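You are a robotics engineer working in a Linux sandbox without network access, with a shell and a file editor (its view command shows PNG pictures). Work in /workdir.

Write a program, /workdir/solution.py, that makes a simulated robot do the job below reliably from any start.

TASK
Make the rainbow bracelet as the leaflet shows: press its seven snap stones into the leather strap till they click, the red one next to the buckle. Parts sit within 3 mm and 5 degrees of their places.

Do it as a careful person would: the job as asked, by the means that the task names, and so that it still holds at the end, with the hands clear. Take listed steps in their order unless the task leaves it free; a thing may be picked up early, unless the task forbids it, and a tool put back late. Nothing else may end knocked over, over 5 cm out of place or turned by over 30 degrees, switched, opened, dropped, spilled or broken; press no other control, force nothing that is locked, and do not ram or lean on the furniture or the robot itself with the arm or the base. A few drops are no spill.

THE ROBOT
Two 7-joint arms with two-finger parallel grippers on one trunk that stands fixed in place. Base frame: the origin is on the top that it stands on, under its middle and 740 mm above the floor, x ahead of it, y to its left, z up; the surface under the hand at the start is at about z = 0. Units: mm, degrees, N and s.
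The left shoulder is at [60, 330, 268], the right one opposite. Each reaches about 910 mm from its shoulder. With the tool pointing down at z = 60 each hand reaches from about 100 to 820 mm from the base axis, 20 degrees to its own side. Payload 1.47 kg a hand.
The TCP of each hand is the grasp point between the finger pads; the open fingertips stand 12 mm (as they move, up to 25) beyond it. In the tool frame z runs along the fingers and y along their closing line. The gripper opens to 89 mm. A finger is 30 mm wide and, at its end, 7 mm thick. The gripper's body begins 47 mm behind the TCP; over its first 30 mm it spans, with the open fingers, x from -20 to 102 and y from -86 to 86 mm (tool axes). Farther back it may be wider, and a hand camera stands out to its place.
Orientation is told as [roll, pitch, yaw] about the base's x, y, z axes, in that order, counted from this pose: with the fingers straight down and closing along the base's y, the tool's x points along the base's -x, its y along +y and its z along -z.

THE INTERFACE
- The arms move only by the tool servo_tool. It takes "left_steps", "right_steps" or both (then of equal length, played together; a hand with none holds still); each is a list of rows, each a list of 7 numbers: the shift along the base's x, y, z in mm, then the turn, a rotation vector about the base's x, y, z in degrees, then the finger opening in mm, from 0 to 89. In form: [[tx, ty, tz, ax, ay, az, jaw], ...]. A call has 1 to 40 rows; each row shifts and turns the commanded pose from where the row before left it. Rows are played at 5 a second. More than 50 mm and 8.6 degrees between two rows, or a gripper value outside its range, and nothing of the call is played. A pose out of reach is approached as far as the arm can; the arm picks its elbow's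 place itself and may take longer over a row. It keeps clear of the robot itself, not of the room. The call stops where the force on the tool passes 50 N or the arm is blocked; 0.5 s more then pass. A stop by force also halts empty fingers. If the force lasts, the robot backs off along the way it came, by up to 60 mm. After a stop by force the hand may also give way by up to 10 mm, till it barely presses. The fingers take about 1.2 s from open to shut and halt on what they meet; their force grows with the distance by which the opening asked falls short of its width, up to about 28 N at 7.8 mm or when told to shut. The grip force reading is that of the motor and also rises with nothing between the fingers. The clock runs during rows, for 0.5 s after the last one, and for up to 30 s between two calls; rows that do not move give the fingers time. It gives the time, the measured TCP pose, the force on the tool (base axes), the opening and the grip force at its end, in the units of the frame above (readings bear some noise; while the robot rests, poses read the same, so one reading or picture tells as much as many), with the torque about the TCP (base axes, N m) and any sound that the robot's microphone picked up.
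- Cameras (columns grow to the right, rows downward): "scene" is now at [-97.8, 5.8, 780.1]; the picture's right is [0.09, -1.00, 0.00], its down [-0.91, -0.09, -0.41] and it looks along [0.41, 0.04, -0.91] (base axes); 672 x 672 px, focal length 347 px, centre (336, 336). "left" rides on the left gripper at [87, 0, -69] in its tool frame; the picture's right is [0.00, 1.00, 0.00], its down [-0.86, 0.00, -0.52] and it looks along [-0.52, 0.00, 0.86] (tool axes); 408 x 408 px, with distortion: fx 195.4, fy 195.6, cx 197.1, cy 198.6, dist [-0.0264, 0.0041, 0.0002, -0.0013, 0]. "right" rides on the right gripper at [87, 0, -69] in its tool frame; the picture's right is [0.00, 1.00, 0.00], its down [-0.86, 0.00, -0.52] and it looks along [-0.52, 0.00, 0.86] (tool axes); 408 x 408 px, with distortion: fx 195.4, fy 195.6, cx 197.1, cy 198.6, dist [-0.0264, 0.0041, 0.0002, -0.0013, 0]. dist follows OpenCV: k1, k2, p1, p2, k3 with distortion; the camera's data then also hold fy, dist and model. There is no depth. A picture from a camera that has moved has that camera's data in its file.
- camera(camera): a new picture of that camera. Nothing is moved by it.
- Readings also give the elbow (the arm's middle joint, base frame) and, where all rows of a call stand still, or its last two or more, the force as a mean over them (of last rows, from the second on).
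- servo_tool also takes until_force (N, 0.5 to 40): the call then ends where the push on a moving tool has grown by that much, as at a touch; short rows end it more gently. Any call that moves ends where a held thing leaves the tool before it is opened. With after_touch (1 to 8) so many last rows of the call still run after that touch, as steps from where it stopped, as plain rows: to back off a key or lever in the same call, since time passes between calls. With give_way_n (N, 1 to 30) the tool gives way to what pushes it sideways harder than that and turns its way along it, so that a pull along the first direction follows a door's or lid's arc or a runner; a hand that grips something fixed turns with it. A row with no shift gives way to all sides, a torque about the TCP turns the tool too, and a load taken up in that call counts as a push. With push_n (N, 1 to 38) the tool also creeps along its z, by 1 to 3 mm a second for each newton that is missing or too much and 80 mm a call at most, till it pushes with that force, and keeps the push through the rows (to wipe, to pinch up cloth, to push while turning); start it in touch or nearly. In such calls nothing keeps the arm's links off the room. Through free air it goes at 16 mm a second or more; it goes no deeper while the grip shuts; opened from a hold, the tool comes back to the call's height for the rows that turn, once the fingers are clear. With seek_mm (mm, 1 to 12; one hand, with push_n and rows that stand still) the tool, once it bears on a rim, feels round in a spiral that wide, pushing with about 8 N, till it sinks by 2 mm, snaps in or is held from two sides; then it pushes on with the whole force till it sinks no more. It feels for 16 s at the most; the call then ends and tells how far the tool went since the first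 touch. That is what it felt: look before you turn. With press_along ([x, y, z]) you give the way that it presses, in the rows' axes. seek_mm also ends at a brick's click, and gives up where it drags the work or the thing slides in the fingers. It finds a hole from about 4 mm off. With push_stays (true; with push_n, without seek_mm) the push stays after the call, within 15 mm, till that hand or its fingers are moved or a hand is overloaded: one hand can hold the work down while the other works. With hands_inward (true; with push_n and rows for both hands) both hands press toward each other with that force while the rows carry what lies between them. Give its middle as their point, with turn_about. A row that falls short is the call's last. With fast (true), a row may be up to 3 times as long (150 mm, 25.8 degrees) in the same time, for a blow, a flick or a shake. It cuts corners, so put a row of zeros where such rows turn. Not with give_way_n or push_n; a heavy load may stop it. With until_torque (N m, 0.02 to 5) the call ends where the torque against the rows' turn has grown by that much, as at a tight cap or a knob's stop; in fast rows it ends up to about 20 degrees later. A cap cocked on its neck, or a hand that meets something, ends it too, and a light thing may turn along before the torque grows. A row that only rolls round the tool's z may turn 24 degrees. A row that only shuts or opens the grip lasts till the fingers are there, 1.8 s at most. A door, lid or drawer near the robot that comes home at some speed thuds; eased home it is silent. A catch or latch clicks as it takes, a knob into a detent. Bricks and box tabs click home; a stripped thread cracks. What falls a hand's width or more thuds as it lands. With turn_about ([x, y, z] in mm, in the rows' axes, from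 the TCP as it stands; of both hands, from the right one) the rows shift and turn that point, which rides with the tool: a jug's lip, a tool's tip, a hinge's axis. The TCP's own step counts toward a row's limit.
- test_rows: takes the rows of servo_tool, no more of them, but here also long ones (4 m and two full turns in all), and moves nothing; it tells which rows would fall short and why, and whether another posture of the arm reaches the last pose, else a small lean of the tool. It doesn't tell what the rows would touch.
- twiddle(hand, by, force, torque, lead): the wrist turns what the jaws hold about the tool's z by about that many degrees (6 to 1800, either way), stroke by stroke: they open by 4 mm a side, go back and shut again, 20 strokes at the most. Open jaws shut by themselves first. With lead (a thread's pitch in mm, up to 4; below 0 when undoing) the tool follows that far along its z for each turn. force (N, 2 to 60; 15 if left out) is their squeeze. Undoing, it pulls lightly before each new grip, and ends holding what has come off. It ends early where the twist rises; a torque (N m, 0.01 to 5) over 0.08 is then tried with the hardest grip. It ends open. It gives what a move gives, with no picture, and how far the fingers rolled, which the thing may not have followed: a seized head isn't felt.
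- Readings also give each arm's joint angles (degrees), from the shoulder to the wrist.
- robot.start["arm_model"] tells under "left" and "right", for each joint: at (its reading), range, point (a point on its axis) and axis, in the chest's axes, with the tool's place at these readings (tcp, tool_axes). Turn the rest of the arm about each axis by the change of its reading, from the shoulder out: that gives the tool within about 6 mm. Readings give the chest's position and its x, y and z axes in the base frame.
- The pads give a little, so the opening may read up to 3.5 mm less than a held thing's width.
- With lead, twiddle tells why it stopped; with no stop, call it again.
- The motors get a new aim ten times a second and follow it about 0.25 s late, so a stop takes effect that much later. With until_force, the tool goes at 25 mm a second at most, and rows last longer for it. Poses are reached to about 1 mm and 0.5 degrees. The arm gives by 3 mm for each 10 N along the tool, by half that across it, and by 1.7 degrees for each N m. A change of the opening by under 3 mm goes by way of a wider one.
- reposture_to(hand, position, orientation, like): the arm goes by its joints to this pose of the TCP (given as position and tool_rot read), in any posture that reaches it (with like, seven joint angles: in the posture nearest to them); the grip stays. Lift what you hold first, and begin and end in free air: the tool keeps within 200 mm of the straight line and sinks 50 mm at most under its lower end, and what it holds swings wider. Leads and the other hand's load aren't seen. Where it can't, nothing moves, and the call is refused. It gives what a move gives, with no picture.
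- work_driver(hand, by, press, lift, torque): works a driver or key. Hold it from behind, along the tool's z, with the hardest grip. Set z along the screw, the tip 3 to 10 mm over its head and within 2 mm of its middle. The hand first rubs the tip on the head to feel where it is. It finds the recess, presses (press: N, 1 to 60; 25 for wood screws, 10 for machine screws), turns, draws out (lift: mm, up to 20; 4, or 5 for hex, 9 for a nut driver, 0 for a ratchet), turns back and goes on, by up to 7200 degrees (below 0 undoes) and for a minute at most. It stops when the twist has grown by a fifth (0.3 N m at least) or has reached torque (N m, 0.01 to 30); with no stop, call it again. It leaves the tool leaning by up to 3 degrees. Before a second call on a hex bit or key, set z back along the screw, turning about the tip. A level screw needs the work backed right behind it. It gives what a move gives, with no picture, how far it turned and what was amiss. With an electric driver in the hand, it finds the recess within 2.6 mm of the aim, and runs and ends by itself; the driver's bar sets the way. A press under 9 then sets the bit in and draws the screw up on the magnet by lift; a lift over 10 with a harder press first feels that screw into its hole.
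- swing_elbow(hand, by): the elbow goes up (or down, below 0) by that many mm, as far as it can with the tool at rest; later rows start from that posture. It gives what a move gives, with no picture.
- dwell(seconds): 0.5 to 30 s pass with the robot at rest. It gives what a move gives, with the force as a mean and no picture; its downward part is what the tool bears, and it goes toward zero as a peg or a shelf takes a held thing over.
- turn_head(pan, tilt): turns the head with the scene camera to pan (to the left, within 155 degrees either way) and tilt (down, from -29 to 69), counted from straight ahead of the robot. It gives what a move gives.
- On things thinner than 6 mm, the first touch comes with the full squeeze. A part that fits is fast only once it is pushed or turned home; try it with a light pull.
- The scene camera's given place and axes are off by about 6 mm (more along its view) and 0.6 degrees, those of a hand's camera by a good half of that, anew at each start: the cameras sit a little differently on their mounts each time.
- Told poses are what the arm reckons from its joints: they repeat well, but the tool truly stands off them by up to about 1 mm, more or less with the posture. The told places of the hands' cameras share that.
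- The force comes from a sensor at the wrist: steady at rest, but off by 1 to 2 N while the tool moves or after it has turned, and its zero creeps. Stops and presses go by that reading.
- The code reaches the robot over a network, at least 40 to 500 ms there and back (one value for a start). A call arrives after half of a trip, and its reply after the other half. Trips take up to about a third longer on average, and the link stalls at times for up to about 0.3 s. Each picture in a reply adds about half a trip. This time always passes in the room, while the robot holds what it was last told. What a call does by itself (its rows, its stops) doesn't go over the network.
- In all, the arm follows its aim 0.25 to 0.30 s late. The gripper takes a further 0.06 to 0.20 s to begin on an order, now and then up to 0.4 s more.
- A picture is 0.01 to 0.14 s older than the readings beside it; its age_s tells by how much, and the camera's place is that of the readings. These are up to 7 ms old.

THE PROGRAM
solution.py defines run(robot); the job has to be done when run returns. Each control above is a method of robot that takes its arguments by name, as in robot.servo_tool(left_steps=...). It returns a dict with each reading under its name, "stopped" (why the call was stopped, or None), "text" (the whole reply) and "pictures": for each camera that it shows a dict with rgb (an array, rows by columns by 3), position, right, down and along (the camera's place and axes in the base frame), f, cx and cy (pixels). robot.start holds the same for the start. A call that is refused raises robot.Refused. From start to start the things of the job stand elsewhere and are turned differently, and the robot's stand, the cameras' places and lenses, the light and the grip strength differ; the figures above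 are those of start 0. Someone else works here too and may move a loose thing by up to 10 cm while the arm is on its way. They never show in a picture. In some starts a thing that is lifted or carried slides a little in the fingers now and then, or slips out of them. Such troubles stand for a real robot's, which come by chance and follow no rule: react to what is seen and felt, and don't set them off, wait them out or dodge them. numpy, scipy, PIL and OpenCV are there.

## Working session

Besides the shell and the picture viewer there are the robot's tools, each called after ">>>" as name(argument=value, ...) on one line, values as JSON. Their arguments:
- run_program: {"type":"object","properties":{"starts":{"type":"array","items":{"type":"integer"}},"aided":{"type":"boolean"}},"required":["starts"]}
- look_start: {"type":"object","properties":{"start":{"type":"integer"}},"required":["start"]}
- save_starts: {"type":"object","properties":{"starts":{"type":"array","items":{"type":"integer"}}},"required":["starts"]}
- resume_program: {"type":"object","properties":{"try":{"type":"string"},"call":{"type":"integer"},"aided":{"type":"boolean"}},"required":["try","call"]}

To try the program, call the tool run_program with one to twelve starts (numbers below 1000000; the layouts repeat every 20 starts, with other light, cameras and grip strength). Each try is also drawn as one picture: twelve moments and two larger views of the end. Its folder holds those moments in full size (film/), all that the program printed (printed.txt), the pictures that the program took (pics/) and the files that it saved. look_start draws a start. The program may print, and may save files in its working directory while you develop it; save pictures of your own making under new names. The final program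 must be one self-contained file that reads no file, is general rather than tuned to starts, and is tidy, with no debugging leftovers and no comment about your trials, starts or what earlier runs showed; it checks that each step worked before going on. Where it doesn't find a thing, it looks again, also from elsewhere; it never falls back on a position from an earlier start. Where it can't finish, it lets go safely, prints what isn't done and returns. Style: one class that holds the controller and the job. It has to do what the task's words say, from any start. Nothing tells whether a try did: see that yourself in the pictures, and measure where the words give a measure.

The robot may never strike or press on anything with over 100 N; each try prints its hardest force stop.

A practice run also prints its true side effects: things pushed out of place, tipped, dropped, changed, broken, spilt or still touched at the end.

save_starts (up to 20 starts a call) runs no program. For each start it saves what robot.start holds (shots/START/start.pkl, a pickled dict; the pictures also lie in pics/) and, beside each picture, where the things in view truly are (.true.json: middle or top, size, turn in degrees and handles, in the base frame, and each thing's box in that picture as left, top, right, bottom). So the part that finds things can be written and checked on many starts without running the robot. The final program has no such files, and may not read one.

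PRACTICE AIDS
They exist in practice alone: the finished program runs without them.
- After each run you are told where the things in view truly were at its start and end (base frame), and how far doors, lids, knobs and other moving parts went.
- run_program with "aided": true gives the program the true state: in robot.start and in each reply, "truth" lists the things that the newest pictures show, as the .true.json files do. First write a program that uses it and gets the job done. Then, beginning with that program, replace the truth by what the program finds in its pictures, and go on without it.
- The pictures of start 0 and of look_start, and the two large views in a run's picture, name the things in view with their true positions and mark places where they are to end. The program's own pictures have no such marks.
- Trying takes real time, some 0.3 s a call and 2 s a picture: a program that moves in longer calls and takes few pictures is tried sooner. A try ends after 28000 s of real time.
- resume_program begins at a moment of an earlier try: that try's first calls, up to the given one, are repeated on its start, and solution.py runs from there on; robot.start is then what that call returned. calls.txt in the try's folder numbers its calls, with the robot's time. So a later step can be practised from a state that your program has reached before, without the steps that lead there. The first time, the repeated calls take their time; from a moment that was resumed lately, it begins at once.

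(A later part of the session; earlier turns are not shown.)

View /workdir/pics/z0.png

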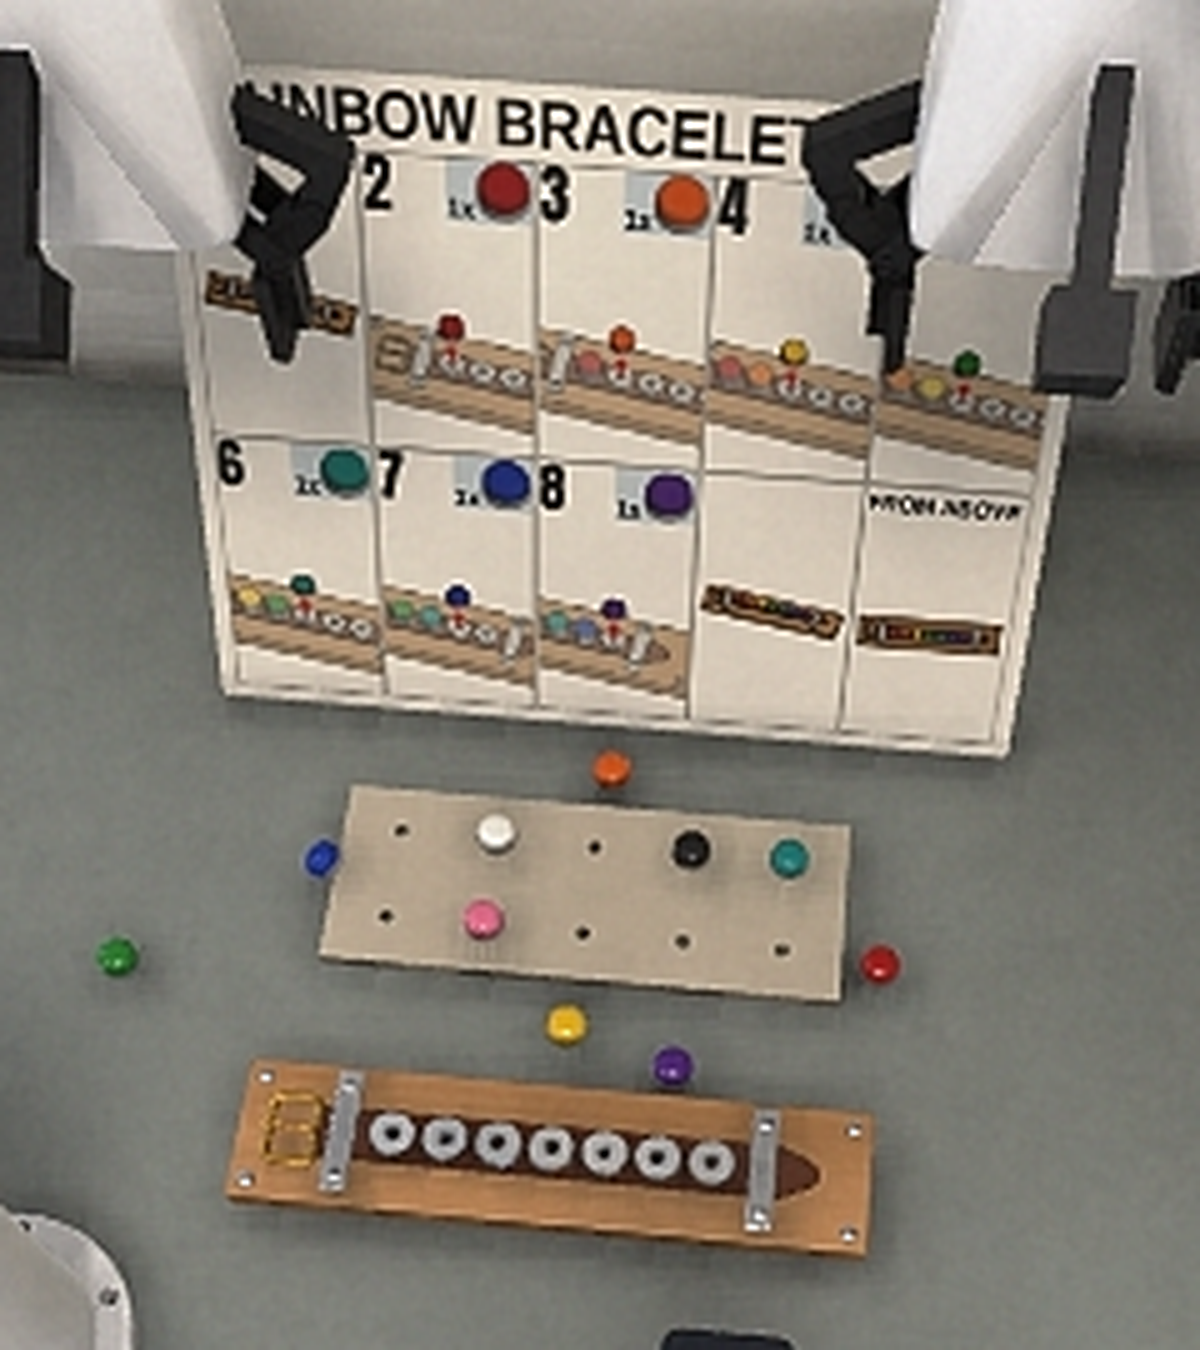

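View /workdir/pics/m0.png

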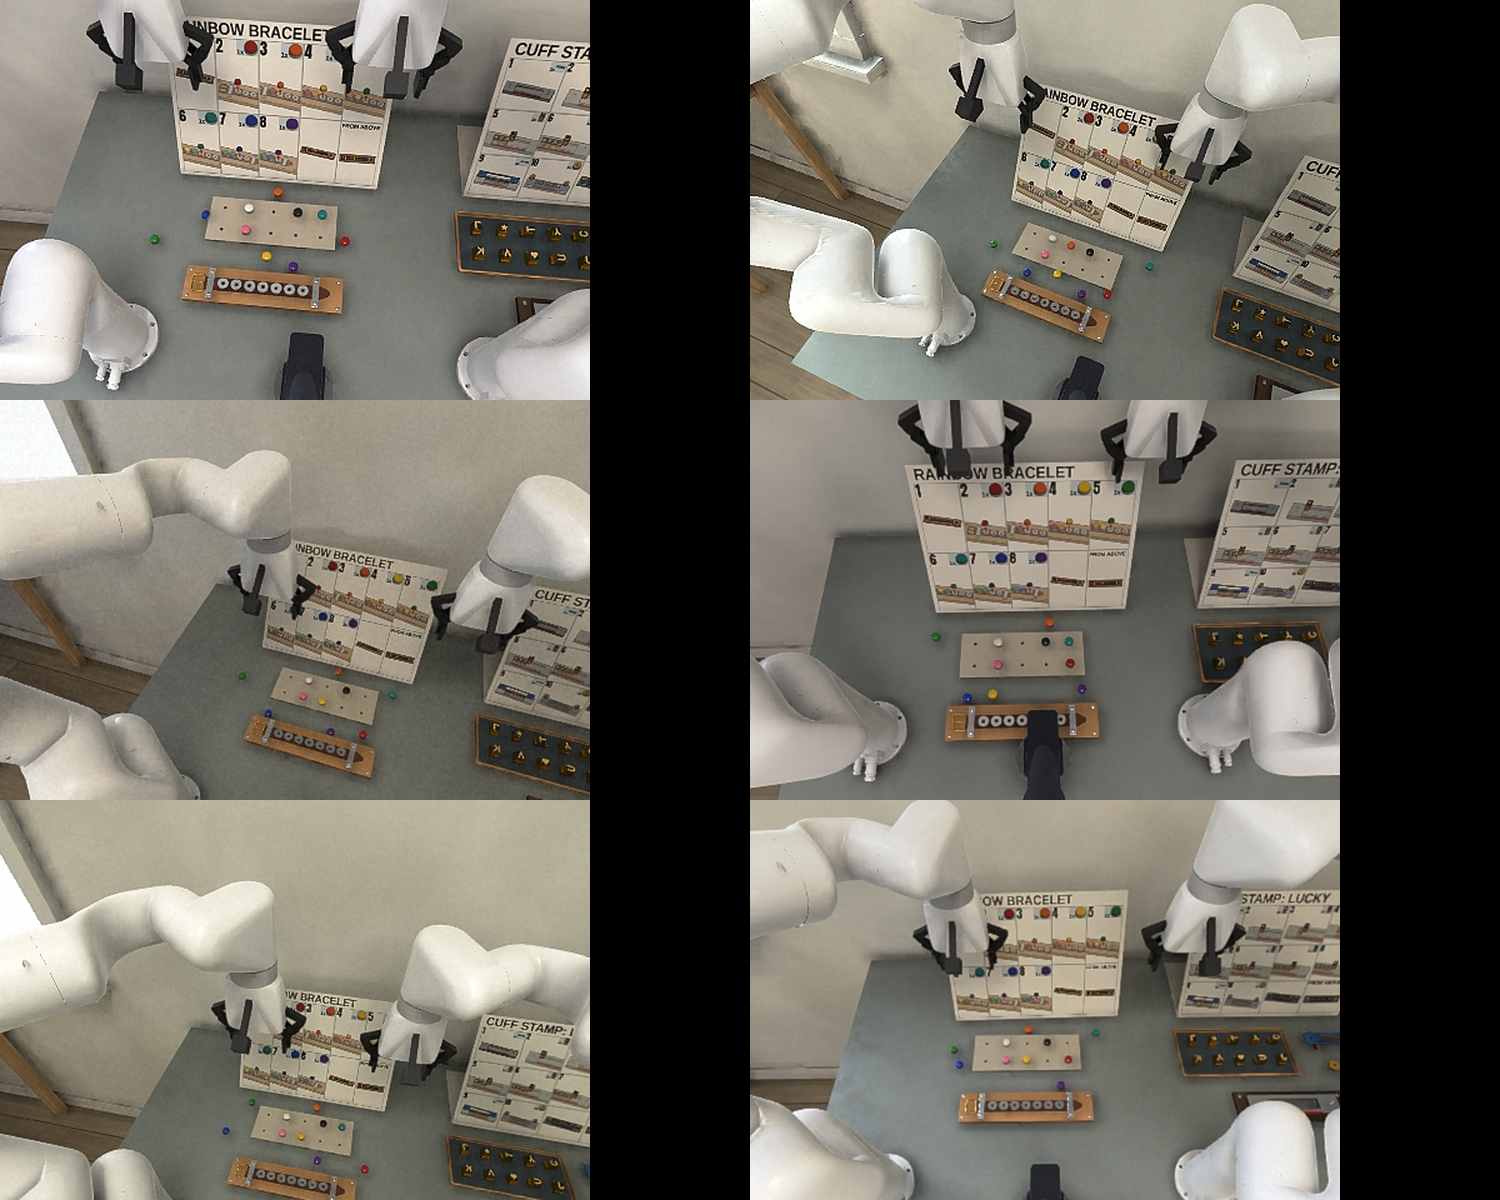

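View /workdir/pics/m1.png

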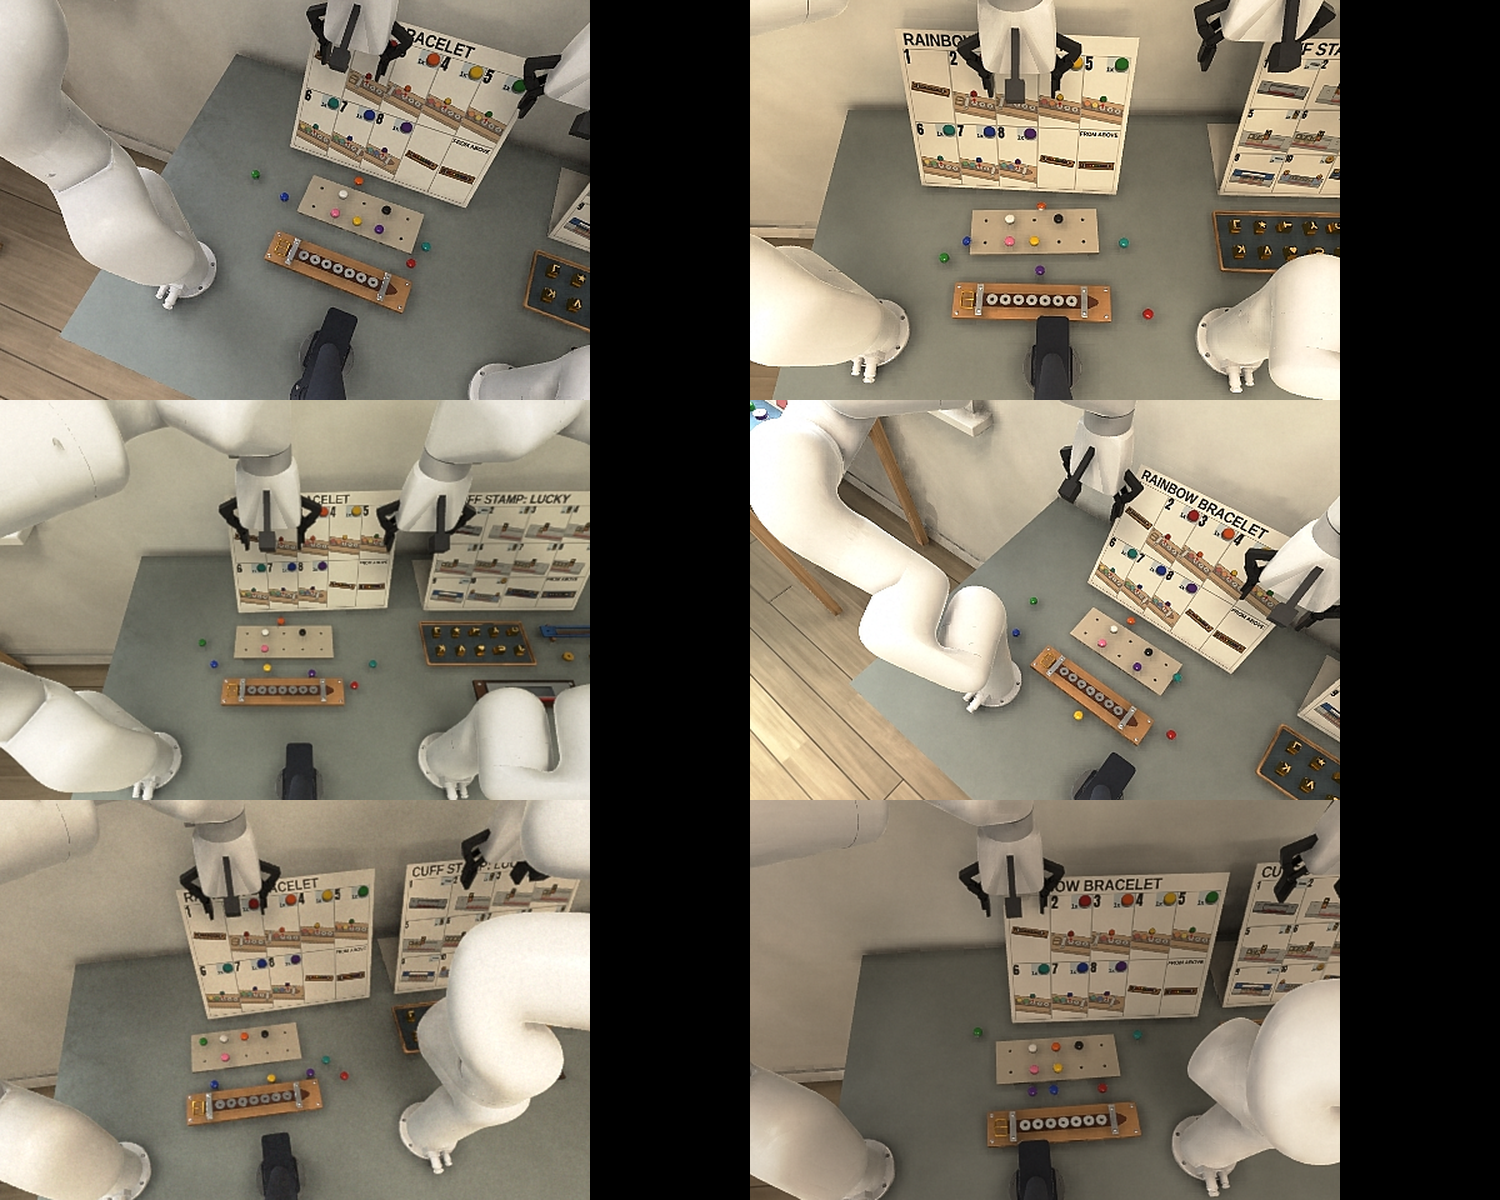

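View /workdir/pics/m2.png

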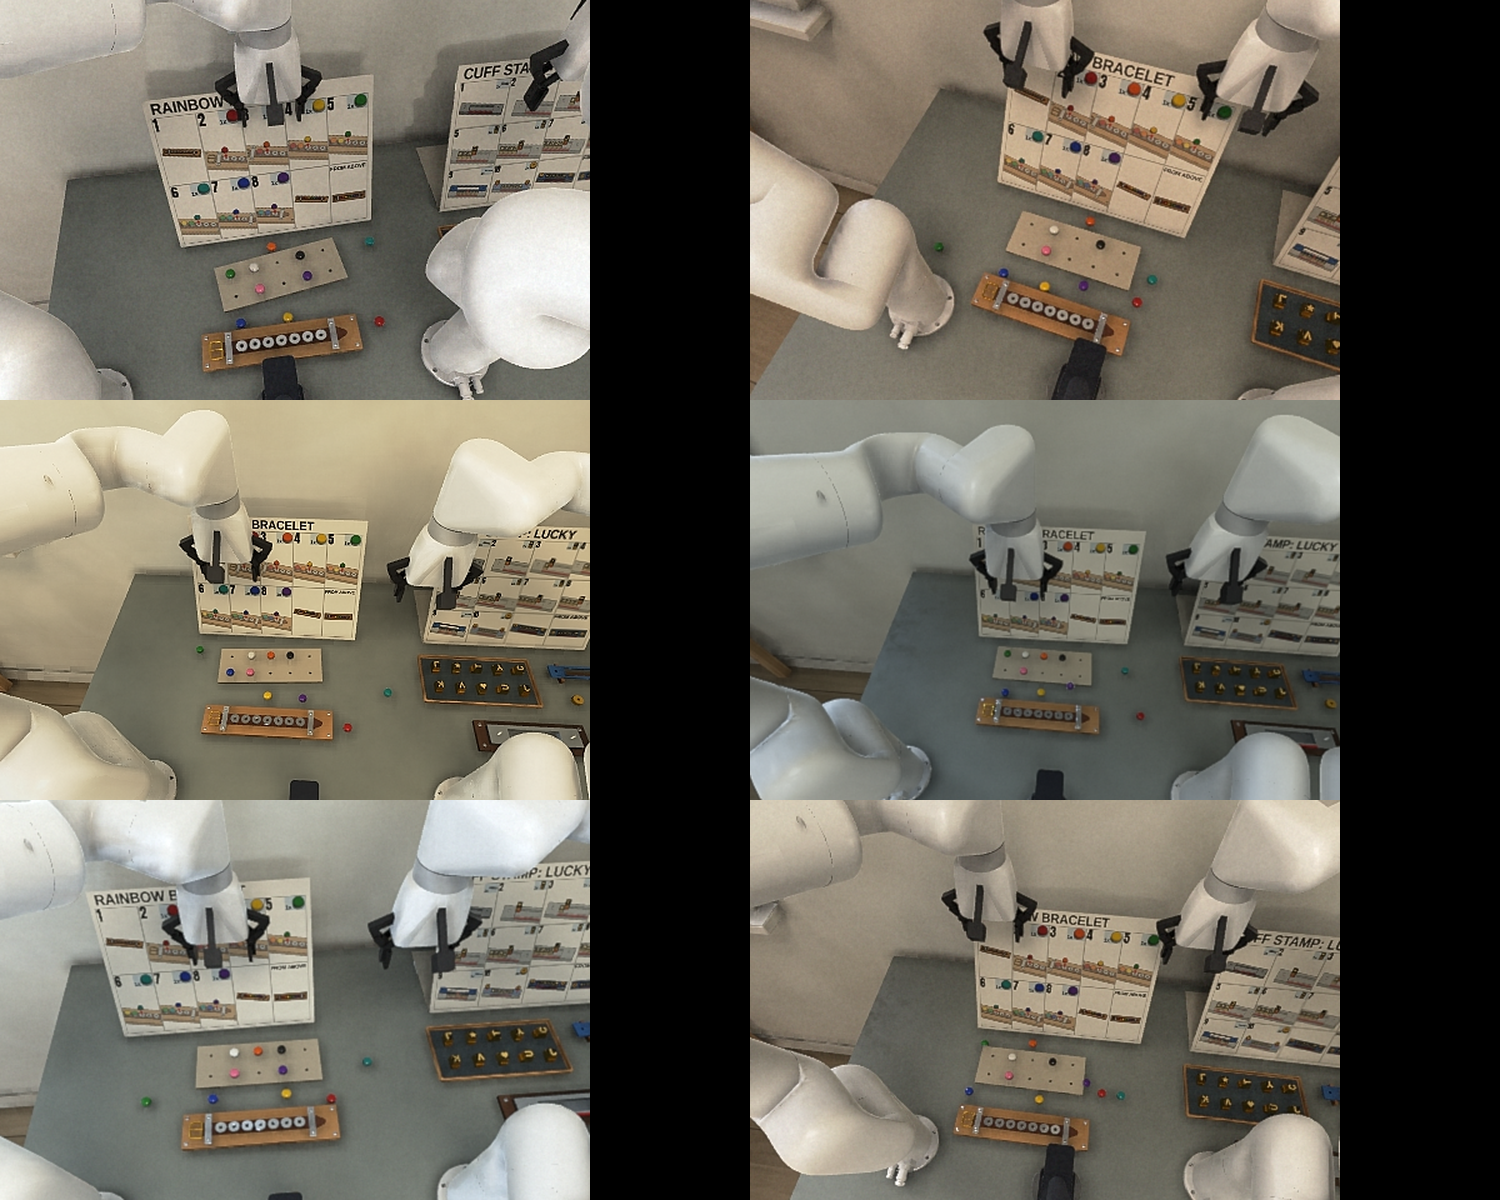

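>>> look_start(start=3)

```text
clock: 0.0
left_position: [380.5, 91.6, 350.2]
left_tool_rot: [-0.1, 0.0, 0.0]
left_force: [0.0, 0.0, 0.0]
left_torque: [0.0, 0.0, 0.0]
left_finger_gap: 88.8
left_grip_force: 0.0
left_joint angles: [49.2, -15.5, -10.6, 112.7, -2.8, 82.6, -140.7]
left_elbow: [48.0, 358.1, 563.9]
right_position: [425.8, -181.6, 289.2]
right_tool_rot: [0.0, 0.0, 0.0]
right_force: [0.0, 0.0, 0.0]
right_torque: [0.0, 0.0, 0.0]
right_finger_gap: 88.8
right_grip_force: 0.0
right_joint angles: [81.7, -27.1, -49.4, 122.6, -20.8, 76.7, -139.4]
right_elbow: [85.1, -437.9, 544.0]
chest position: [0.0, -0.0, 268.0]
chest axes: [[1.0, 0.0004, 0.0], [-0.0004, 1.0, 0.0], [0.0, 0.0, 1.0]]
head pan, tilt: [-1.3, 68.3]
pictures: runs/002_start3/pics/000_scene.png, runs/002_start3/pics/000_right.png, runs/002_start3/pics/000_left.png
```

View /workdir/runs/002_start3/pics/000_scene.png

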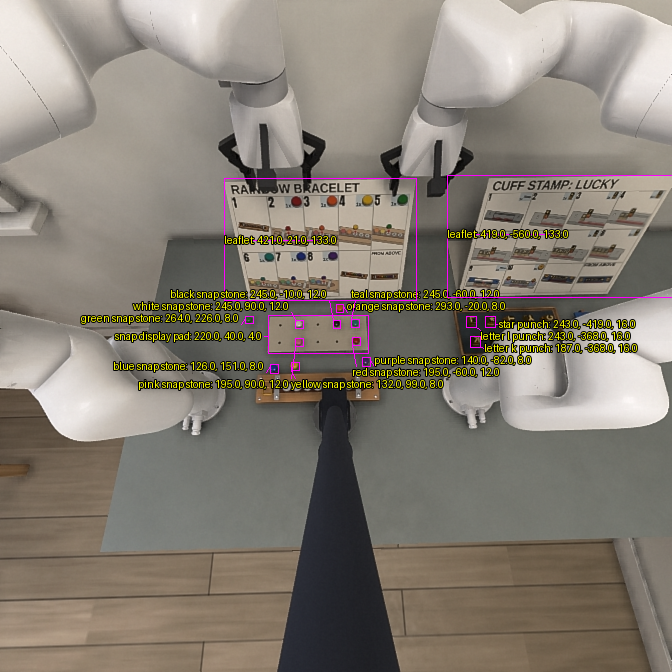

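```bash
mkdir -p /workdir/dev; cd /workdir; cat > dev/base.py <<'EOF'
import numpy as np, pickle, cv2
from scipy.spatial.transform import Rotation as Rot
R0=np.diag([-1.,1,-1])
def RPY(r): return Rot.from_euler('xyz',r,degrees=True).as_matrix()@R0
class B:
    def __init__(s,robot):
        s.r=robot; s.st=dict(robot.start); s.jaw={h:min(89,s.st[h+'_finger_gap']) for h in('left','right')}; s.n=0
    def upd(s,r):
        s.st.update(r); return r
    def pose(s,h): return np.array(s.st[h+'_position'],float),RPY(s.st[h+'_tool_rot'])
    def rows(s,h,p,rpy=None,jaw=None,step=40,ang=8):
        p0,Ra=s.pose(h); Rb=Ra if rpy is None else RPY(rpy)
        rv=Rot.from_matrix(Rb@Ra.T).as_rotvec(degrees=True); d=np.array(p)-p0
        n=int(max(1,np.ceil(np.linalg.norm(d)/step),np.ceil(np.linalg.norm(rv)/ang)))
        if jaw is not None: s.jaw[h]=jaw
        return [[*map(float,d/n),*map(float,rv/n),float(s.jaw[h])]]*n
    def go(s,h,p,rpy=None,jaw=None,step=40,ang=8,**k):
        rows=s.rows(h,p,rpy,jaw,step,ang)
        r=s.upd(s.r.servo_tool(**{h+'_steps':rows},**k)); s.show(h,r,'go %s'%np.round(p,1)); return r
    def servo(s,h,rows,**k):
        s.jaw[h]=rows[-1][6]
        r=s.upd(s.r.servo_tool(**{h+'_steps':rows},**k)); s.show(h,r,'servo'); return r
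    def show(s,h,r,t=''):
        print(t,'t',r.get('clock'),'p',r[h+'_position'],r[h+'_tool_rot'],'F',r[h+'_force'],'T',r[h+'_torque'],'gap',r[h+'_finger_gap'],r[h+'_grip_force'],'q',r[h+'_joint angles'],'stop',r['stopped'],{k:v for k,v in r.items() if 'sound' in k})
    def pic(s,c,name):
        r=s.r.camera(camera=c); s.upd(r)
        pickle.dump(r,open(f'{name}.pkl','wb')); return r['pictures'][c]
EOF
cat dev/base.py > solution.py; cat >> solution.py <<'EOF'
def run(robot):
    b=B(robot)
    r=b.go('left',[300,150,330],[0,0,90]); print(r['text'],r.keys(),r['pictures'].keys())
    b.pic('scene','s1')
    b.go('left',[230,100,250],[0,0,170])
    b.pic('left','a1'); print(b.st['text'])
    b.go('left',[230,100,250],[0,-30,180])
    b.pic('left','a2')
    b.go('left',[170,60,130],[0,0,180])
    b.pic('left','a3')
    b.pic('scene','s2')
    b.go('right',[300,-220,300],[0,0,-20])
    for yaw in [0,45,90,135,180]:
      for p in ([70,120,35],[70,-30,35]):
        p0,Ra=b.pose('left')
        t=robot.test_rows(left_steps=[[0,0,0,0,0,yaw-180,89],[*map(float,np.array(p)-p0),0,0,0,30]])
        print(yaw,p,t['text'], [k for k in t])
EOF
```

```text
(no output)
```

>>> run_program(starts=[3], aided=true)

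```text
start 3: the program ran to its end; ended at 14 s after 20 calls; force stops 0; side effects: none; picture: runs/003_start3/film.png
truly, at the start (base frame, mm): red snap stone middle [195.0, -60.0, 12.0], turned -90.0 degrees; orange snap stone middle [293.0, -20.0, 8.0], turned 157.0 degrees; yellow snap stone middle [132.0, 99.0, 8.0], turned -141.0 degrees; green snap stone middle [264.0, 226.0, 8.0], turned 8.0 degrees; teal snap stone middle [245.0, -60.0, 12.0], turned -90.0 degrees; blue snap stone middle [126.0, 151.0, 8.0], turned -39.0 degrees; purple snap stone middle [140.0, -82.0, 8.0], turned 11.0 degrees; leaflet middle [421.0, 21.0, 133.0], turned -90.0 degrees; white snap stone middle [245.0, 90.0, 12.0], turned -90.0 degrees; black snap stone middle [245.0, -10.0, 12.0], turned -90.0 degrees; letter l punch middle [243.0, -368.0, 16.0], turned 90.0 degrees; pink snap stone middle [195.0, 90.0, 12.0], turned -90.0 degrees; snap display pad middle [220.0, 40.0, 4.0], turned -90.0 degrees; star punch middle [243.0, -419.0, 16.0], turned -96.0 degrees; letter k punch middle [187.0, -368.0, 16.0], turned -90.0 degrees; leaflet middle [419.0, -560.0, 133.0], turned -90.0 degrees
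truly, at the end (base frame, mm): red snap stone middle [195.0, -60.0, 12.0], turned -90.0 degrees; orange snap stone middle [293.0, -20.0, 8.0], turned 157.0 degrees; yellow snap stone middle [132.0, 99.0, 8.0], turned -141.0 degrees; green snap stone middle [264.0, 226.0, 8.0], turned 8.0 degrees; teal snap stone middle [245.0, -60.0, 12.0], turned -90.0 degrees; blue snap stone middle [126.0, 151.0, 8.0], turned -39.0 degrees; purple snap stone middle [140.0, -82.0, 8.0], turned 11.0 degrees; pink snap stone middle [195.0, 90.0, 12.0], turned -90.0 degrees; snap display pad middle [220.0, 40.0, 4.0], turned -90.0 degrees; white snap stone middle [245.0, 90.0, 12.0], turned -90.0 degrees; black snap stone middle [245.0, -10.0, 12.0], turned -90.0 degrees; leaflet middle [421.0, 21.0, 133.0], turned -90.0 degrees; letter l punch middle [243.0, -368.0, 16.0], turned 90.0 degrees; letter k punch middle [187.0, -368.0, 16.0], turned -90.0 degrees; star punch middle [243.0, -419.0, 16.0], turned -96.0 degrees; letter v punch middle [187.0, -419.0, 16.0], turned 90.0 degrees
ap', 'right_grip_force', 'right_joint angles', 'right_elbow', "left joints allow a turn about the tool's z of", 'chest position', 'chest axes', 'head pan, tilt', 'truth', 'pictures']) dict_keys([])
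go [230 100 250] t 6.2 p [230.1, 100.3, 249.7] [0.2, 0.2, 170.0] F [0.1, 1.4, 1.9] T [-0.28, 0.05, -0.01] gap 88.8 0.0 q [18.3, -44.1, 27.7, 145.9, 19.6, 75.3, 23.9] stop None {}
taken
go [230 100 250] t 7.9 p [230.8, 99.7, 250.2] [-0.3, -30.0, 180.0] F [-1.4, 1.6, 1.4] T [-0.26, -0.27, 0.1] gap 88.8 0.0 q [12.3, -19.4, 22.9, 131.1, 22.7, 93.4, 28.3] stop None {}
go [170  60 130] t 9.8 p [169.0, 60.5, 130.6] [0.0, 0.1, -180.0] F [-0.7, 1.5, 1.7] T [-0.3, -0.06, -0.01] gap 88.8 0.2 q [24.1, -37.8, 45.3, 158.6, 32.2, 54.6, 42.7] stop None {}
go [ 300 -220  300] t 11.8 p [300.0, -220.4, 299.3] [0.0, -0.3, -20.1] F [0.1, 0.1, 0.7] T [-0.01, 0.01, 0.0] gap 88.8 0.1 q [66.1, -50.8, -27.2, 140.3, -21.1, 87.3, -110.8] stop None {}
0 [70, 120, 35] every row is in reach ['stopped', 'text', 'every row is in reach', 'truth', 'pictures']
0 [70, -30, 35] left hand would fall short: row 2 (row 2: the arm would meet the robot's body; short by 69.0 mm and 0.0 degrees; no clear posture reaches the last pose from here; it does with the tool turned by [11.0, 11.0, 0.0] degrees about the base axes) ['stopped', 'text', 'left hand would fall short', 'truth', 'pictures']
45 [70, 120, 35] every row is in reach ['stopped', 'text', 'every row is in reach', 'truth', 'pictures']
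45 [70, -30, 35] left hand would fall short: row 2 (row 2: the arm would meet the robot's body; short by 44.0 mm and 0.0 degrees; no clear posture reaches the last pose from here) ['stopped', 'text', 'left hand would fall short', 'truth', 'pictures']
90 [70, 120, 35] every row is in reach ['stopped', 'text', 'every row is in reach', 'truth', 'pictures']
90 [70, -30, 35] left hand would fall short: row 2 (row 2: the arm would meet the robot's body; short by 48.0 mm and 0.0 degrees; no clear posture reaches the last pose from here) ['stopped', 'text', 'left hand would fall short', 'truth', 'pictures']
135 [70, 120, 35] every row is in reach ['stopped', 'text', 'every row is in reach', 'truth', 'pictures']
135 [70, -30, 35] every row is in reach ['stopped', 'text', 'every row is in reach', 'truth', 'pictures']
180 [70, 120, 35] every row is in reach ['stopped', 'text', 'every row is in reach', 'truth', 'pictures']
180 [70, -30, 35] every row is in reach ['stopped', 'text', 'every row is in reach', 'truth', 'pictures']
```

```bash
cd /workdir/runs/003_start3; ls . pics film; head -c 2500 printed.txt; cat calls.txt | cut -c1-200; cat > /workdir/dev/mont.py <<'EOF'
import sys
from PIL import Image
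out=sys.argv[1]; size=int(sys.argv[2]); cols=int(sys.argv[3]); fs=sys.argv[4:]
rows=(len(fs)+cols-1)//cols
W=Image.new('RGB',(cols*size,rows*size))
for i,f in enumerate(fs): W.paste(Image.open(f).convert('RGB').resize((size,size),Image.LANCZOS),((i%cols)*size,(i//cols)*size))
W.save(out)
EOF
python3 /workdir/dev/mont.py /workdir/pics/a.png 800 2 pics/*left.png $(ls pics/*scene.png | tail -1)
```

```text
.:
a1.pkl
a2.pkl
a3.pkl
calls.txt
film
film.png
pics
printed.txt
s1.pkl
s2.pkl
solution.py

film:
00_0s.png
01_0s.png
02_3s.png
03_3s.png
04_3s.png
05_10s.png
06_10s.png
07_10s.png
08_10s.png
09_10s.png
10_14s.png
11_14s.png

pics:
000_left.json
000_left.png
000_right.json
000_right.png
000_scene.json
000_scene.png
002_scene.json
002_scene.png
004_left.json
004_left.png
006_left.json
006_left.png
009_left.json
009_left.png
010_scene.json
010_scene.png
go [300 150 330] t 3.1 p [300.5, 150.5, 330.1] [0.1, -0.3, 90.1] F [-0.7, 1.2, 1.1] T [-0.23, -0.08, -0.01] gap 88.8 0.1 q [32.1, -34.8, 3.4, 131.2, 1.8, 83.9, -55.2] stop None {}
clock: 3.1
left_position: [300.5, 150.5, 330.1]
left_tool_rot: [0.1, -0.3, 90.1]
left_force: [-0.7, 1.2, 1.1]
left_torque: [-0.23, -0.08, -0.01]
left_finger_gap: 88.8
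left_grip_force: 0.1
left_joint angles: [32.1, -34.8, 3.4, 131.2, 1.8, 83.9, -55.2]
left_elbow: [-47.0, 392.9, 538.8]
right_position: [425.8, -181.5, 289.1]
right_tool_rot: [0.0, 0.0, 0.0]
right_force: [0.0, -0.1, 0.1]
right_torque: [0.02, 0.0, 0.0]
right_finger_gap: 88.8
right_grip_force: 0.0
right_joint angles: [81.7, -27.1, -49.4, 122.6, -20.8, 76.7, -139.4]
right_elbow: [85.1, -437.9, 544.0]
left joints allow a turn about the tool's z of: [210.0, -280.0]
chest position: [0.0, -0.0, 268.0]
chest axes: [[1.0, 0.0, 0.0], [0.0, 1.0, 0.0], [0.0, 0.0, 1.0]]
head pan, tilt: [-1.3, 68.3] dict_keys(['stopped', 'text', 'clock', 'left_position', 'left_tool_rot', 'left_force', 'left_torque', 'left_finger_gap', 'left_grip_force', 'left_joint angles', 'left_elbow', 'right_position', 'right_tool_rot', 'right_force', 'right_torque', 'right_finger_gap', 'right_grip_force', 'right_joint angles', 'right_elbow', "left joints allow a turn about the tool's z of", 'chest position', 'chest axes', 'head pan, tilt', 'truth', 'pictures']) dict_keys([])
go [230 100 250] t 6.2 p [230.1, 100.3, 249.7] [0.2, 0.2, 170.0] F [0.1, 1.4, 1.9] T [-0.28, 0.05, -0.01] gap 88.8 0.0 q [18.3, -44.1, 27.7, 145.9, 19.6, 75.3, 23.9] stop None {}
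taken
go [230 100 250] t 7.9 p [230.8, 99.7, 250.2] [-0.3, -30.0, 180.0] F [-1.4, 1.6, 1.4] T [-0.26, -0.27, 0.1] gap 88.8 0.0 q [12.3, -19.4, 22.9, 131.1, 22.7, 93.4, 28.3] stop None {}
go [170  60 130] t 9.8 p [169.0, 60.5, 130.6] [0.0, 0.1, -180.0] F [-0.7, 1.5, 1.7] T [-0.3, -0.06, -0.01] gap 88.8 0.2 q [24.1, -37.8, 45.3, 158.6, 32.2, 54.6, 42.7] stop None {}
go [ 300 -220  300] t 11.8 p [300.0, -220.4, 299.3] [0.0, -0.3, -20.1] F [0.1, 0.1, 0.7] T [-0.01, 0.01, 0.0] gap 88.8 0.1 q [66.1, -50.8, -27.2, 140.3, -21.1, 87.3, -110.8] stop None {}
0 [70, 120, 35] every row is in reach ['stopped', 'text', 'every row is in reach', 'truth', 'pictures']
0 [70, -30, 35] left hand would fall short: row 2 (row 2: the arm would meet the robot's body; short by 69.0 mm and 0.0 degrees; no clear posture reaches the last pose from here; it does with the tool turned by [11.0, 11.0, 0.0] degrees about the base axes) ['stopped', 1 3.1 s servo_tool
2 3.2 s camera
3 6.2 s servo_tool
4 6.3 s camera
5 7.9 s servo_tool
6 8.1 s camera
7 9.8 s servo_tool
8 9.9 s camera
9 10.2 s camera
10 11.8 s servo_tool
11 12.0 s test_rows
12 12.1 s test_rows
13 12.3 s test_rows
14 12.5 s test_rows
15 12.6 s test_rows
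16 12.8 s test_rows
17 13.0 s test_rows
18 13.1 s test_rows
19 13.3 s test_rows
20 13.5 s test_rows
```

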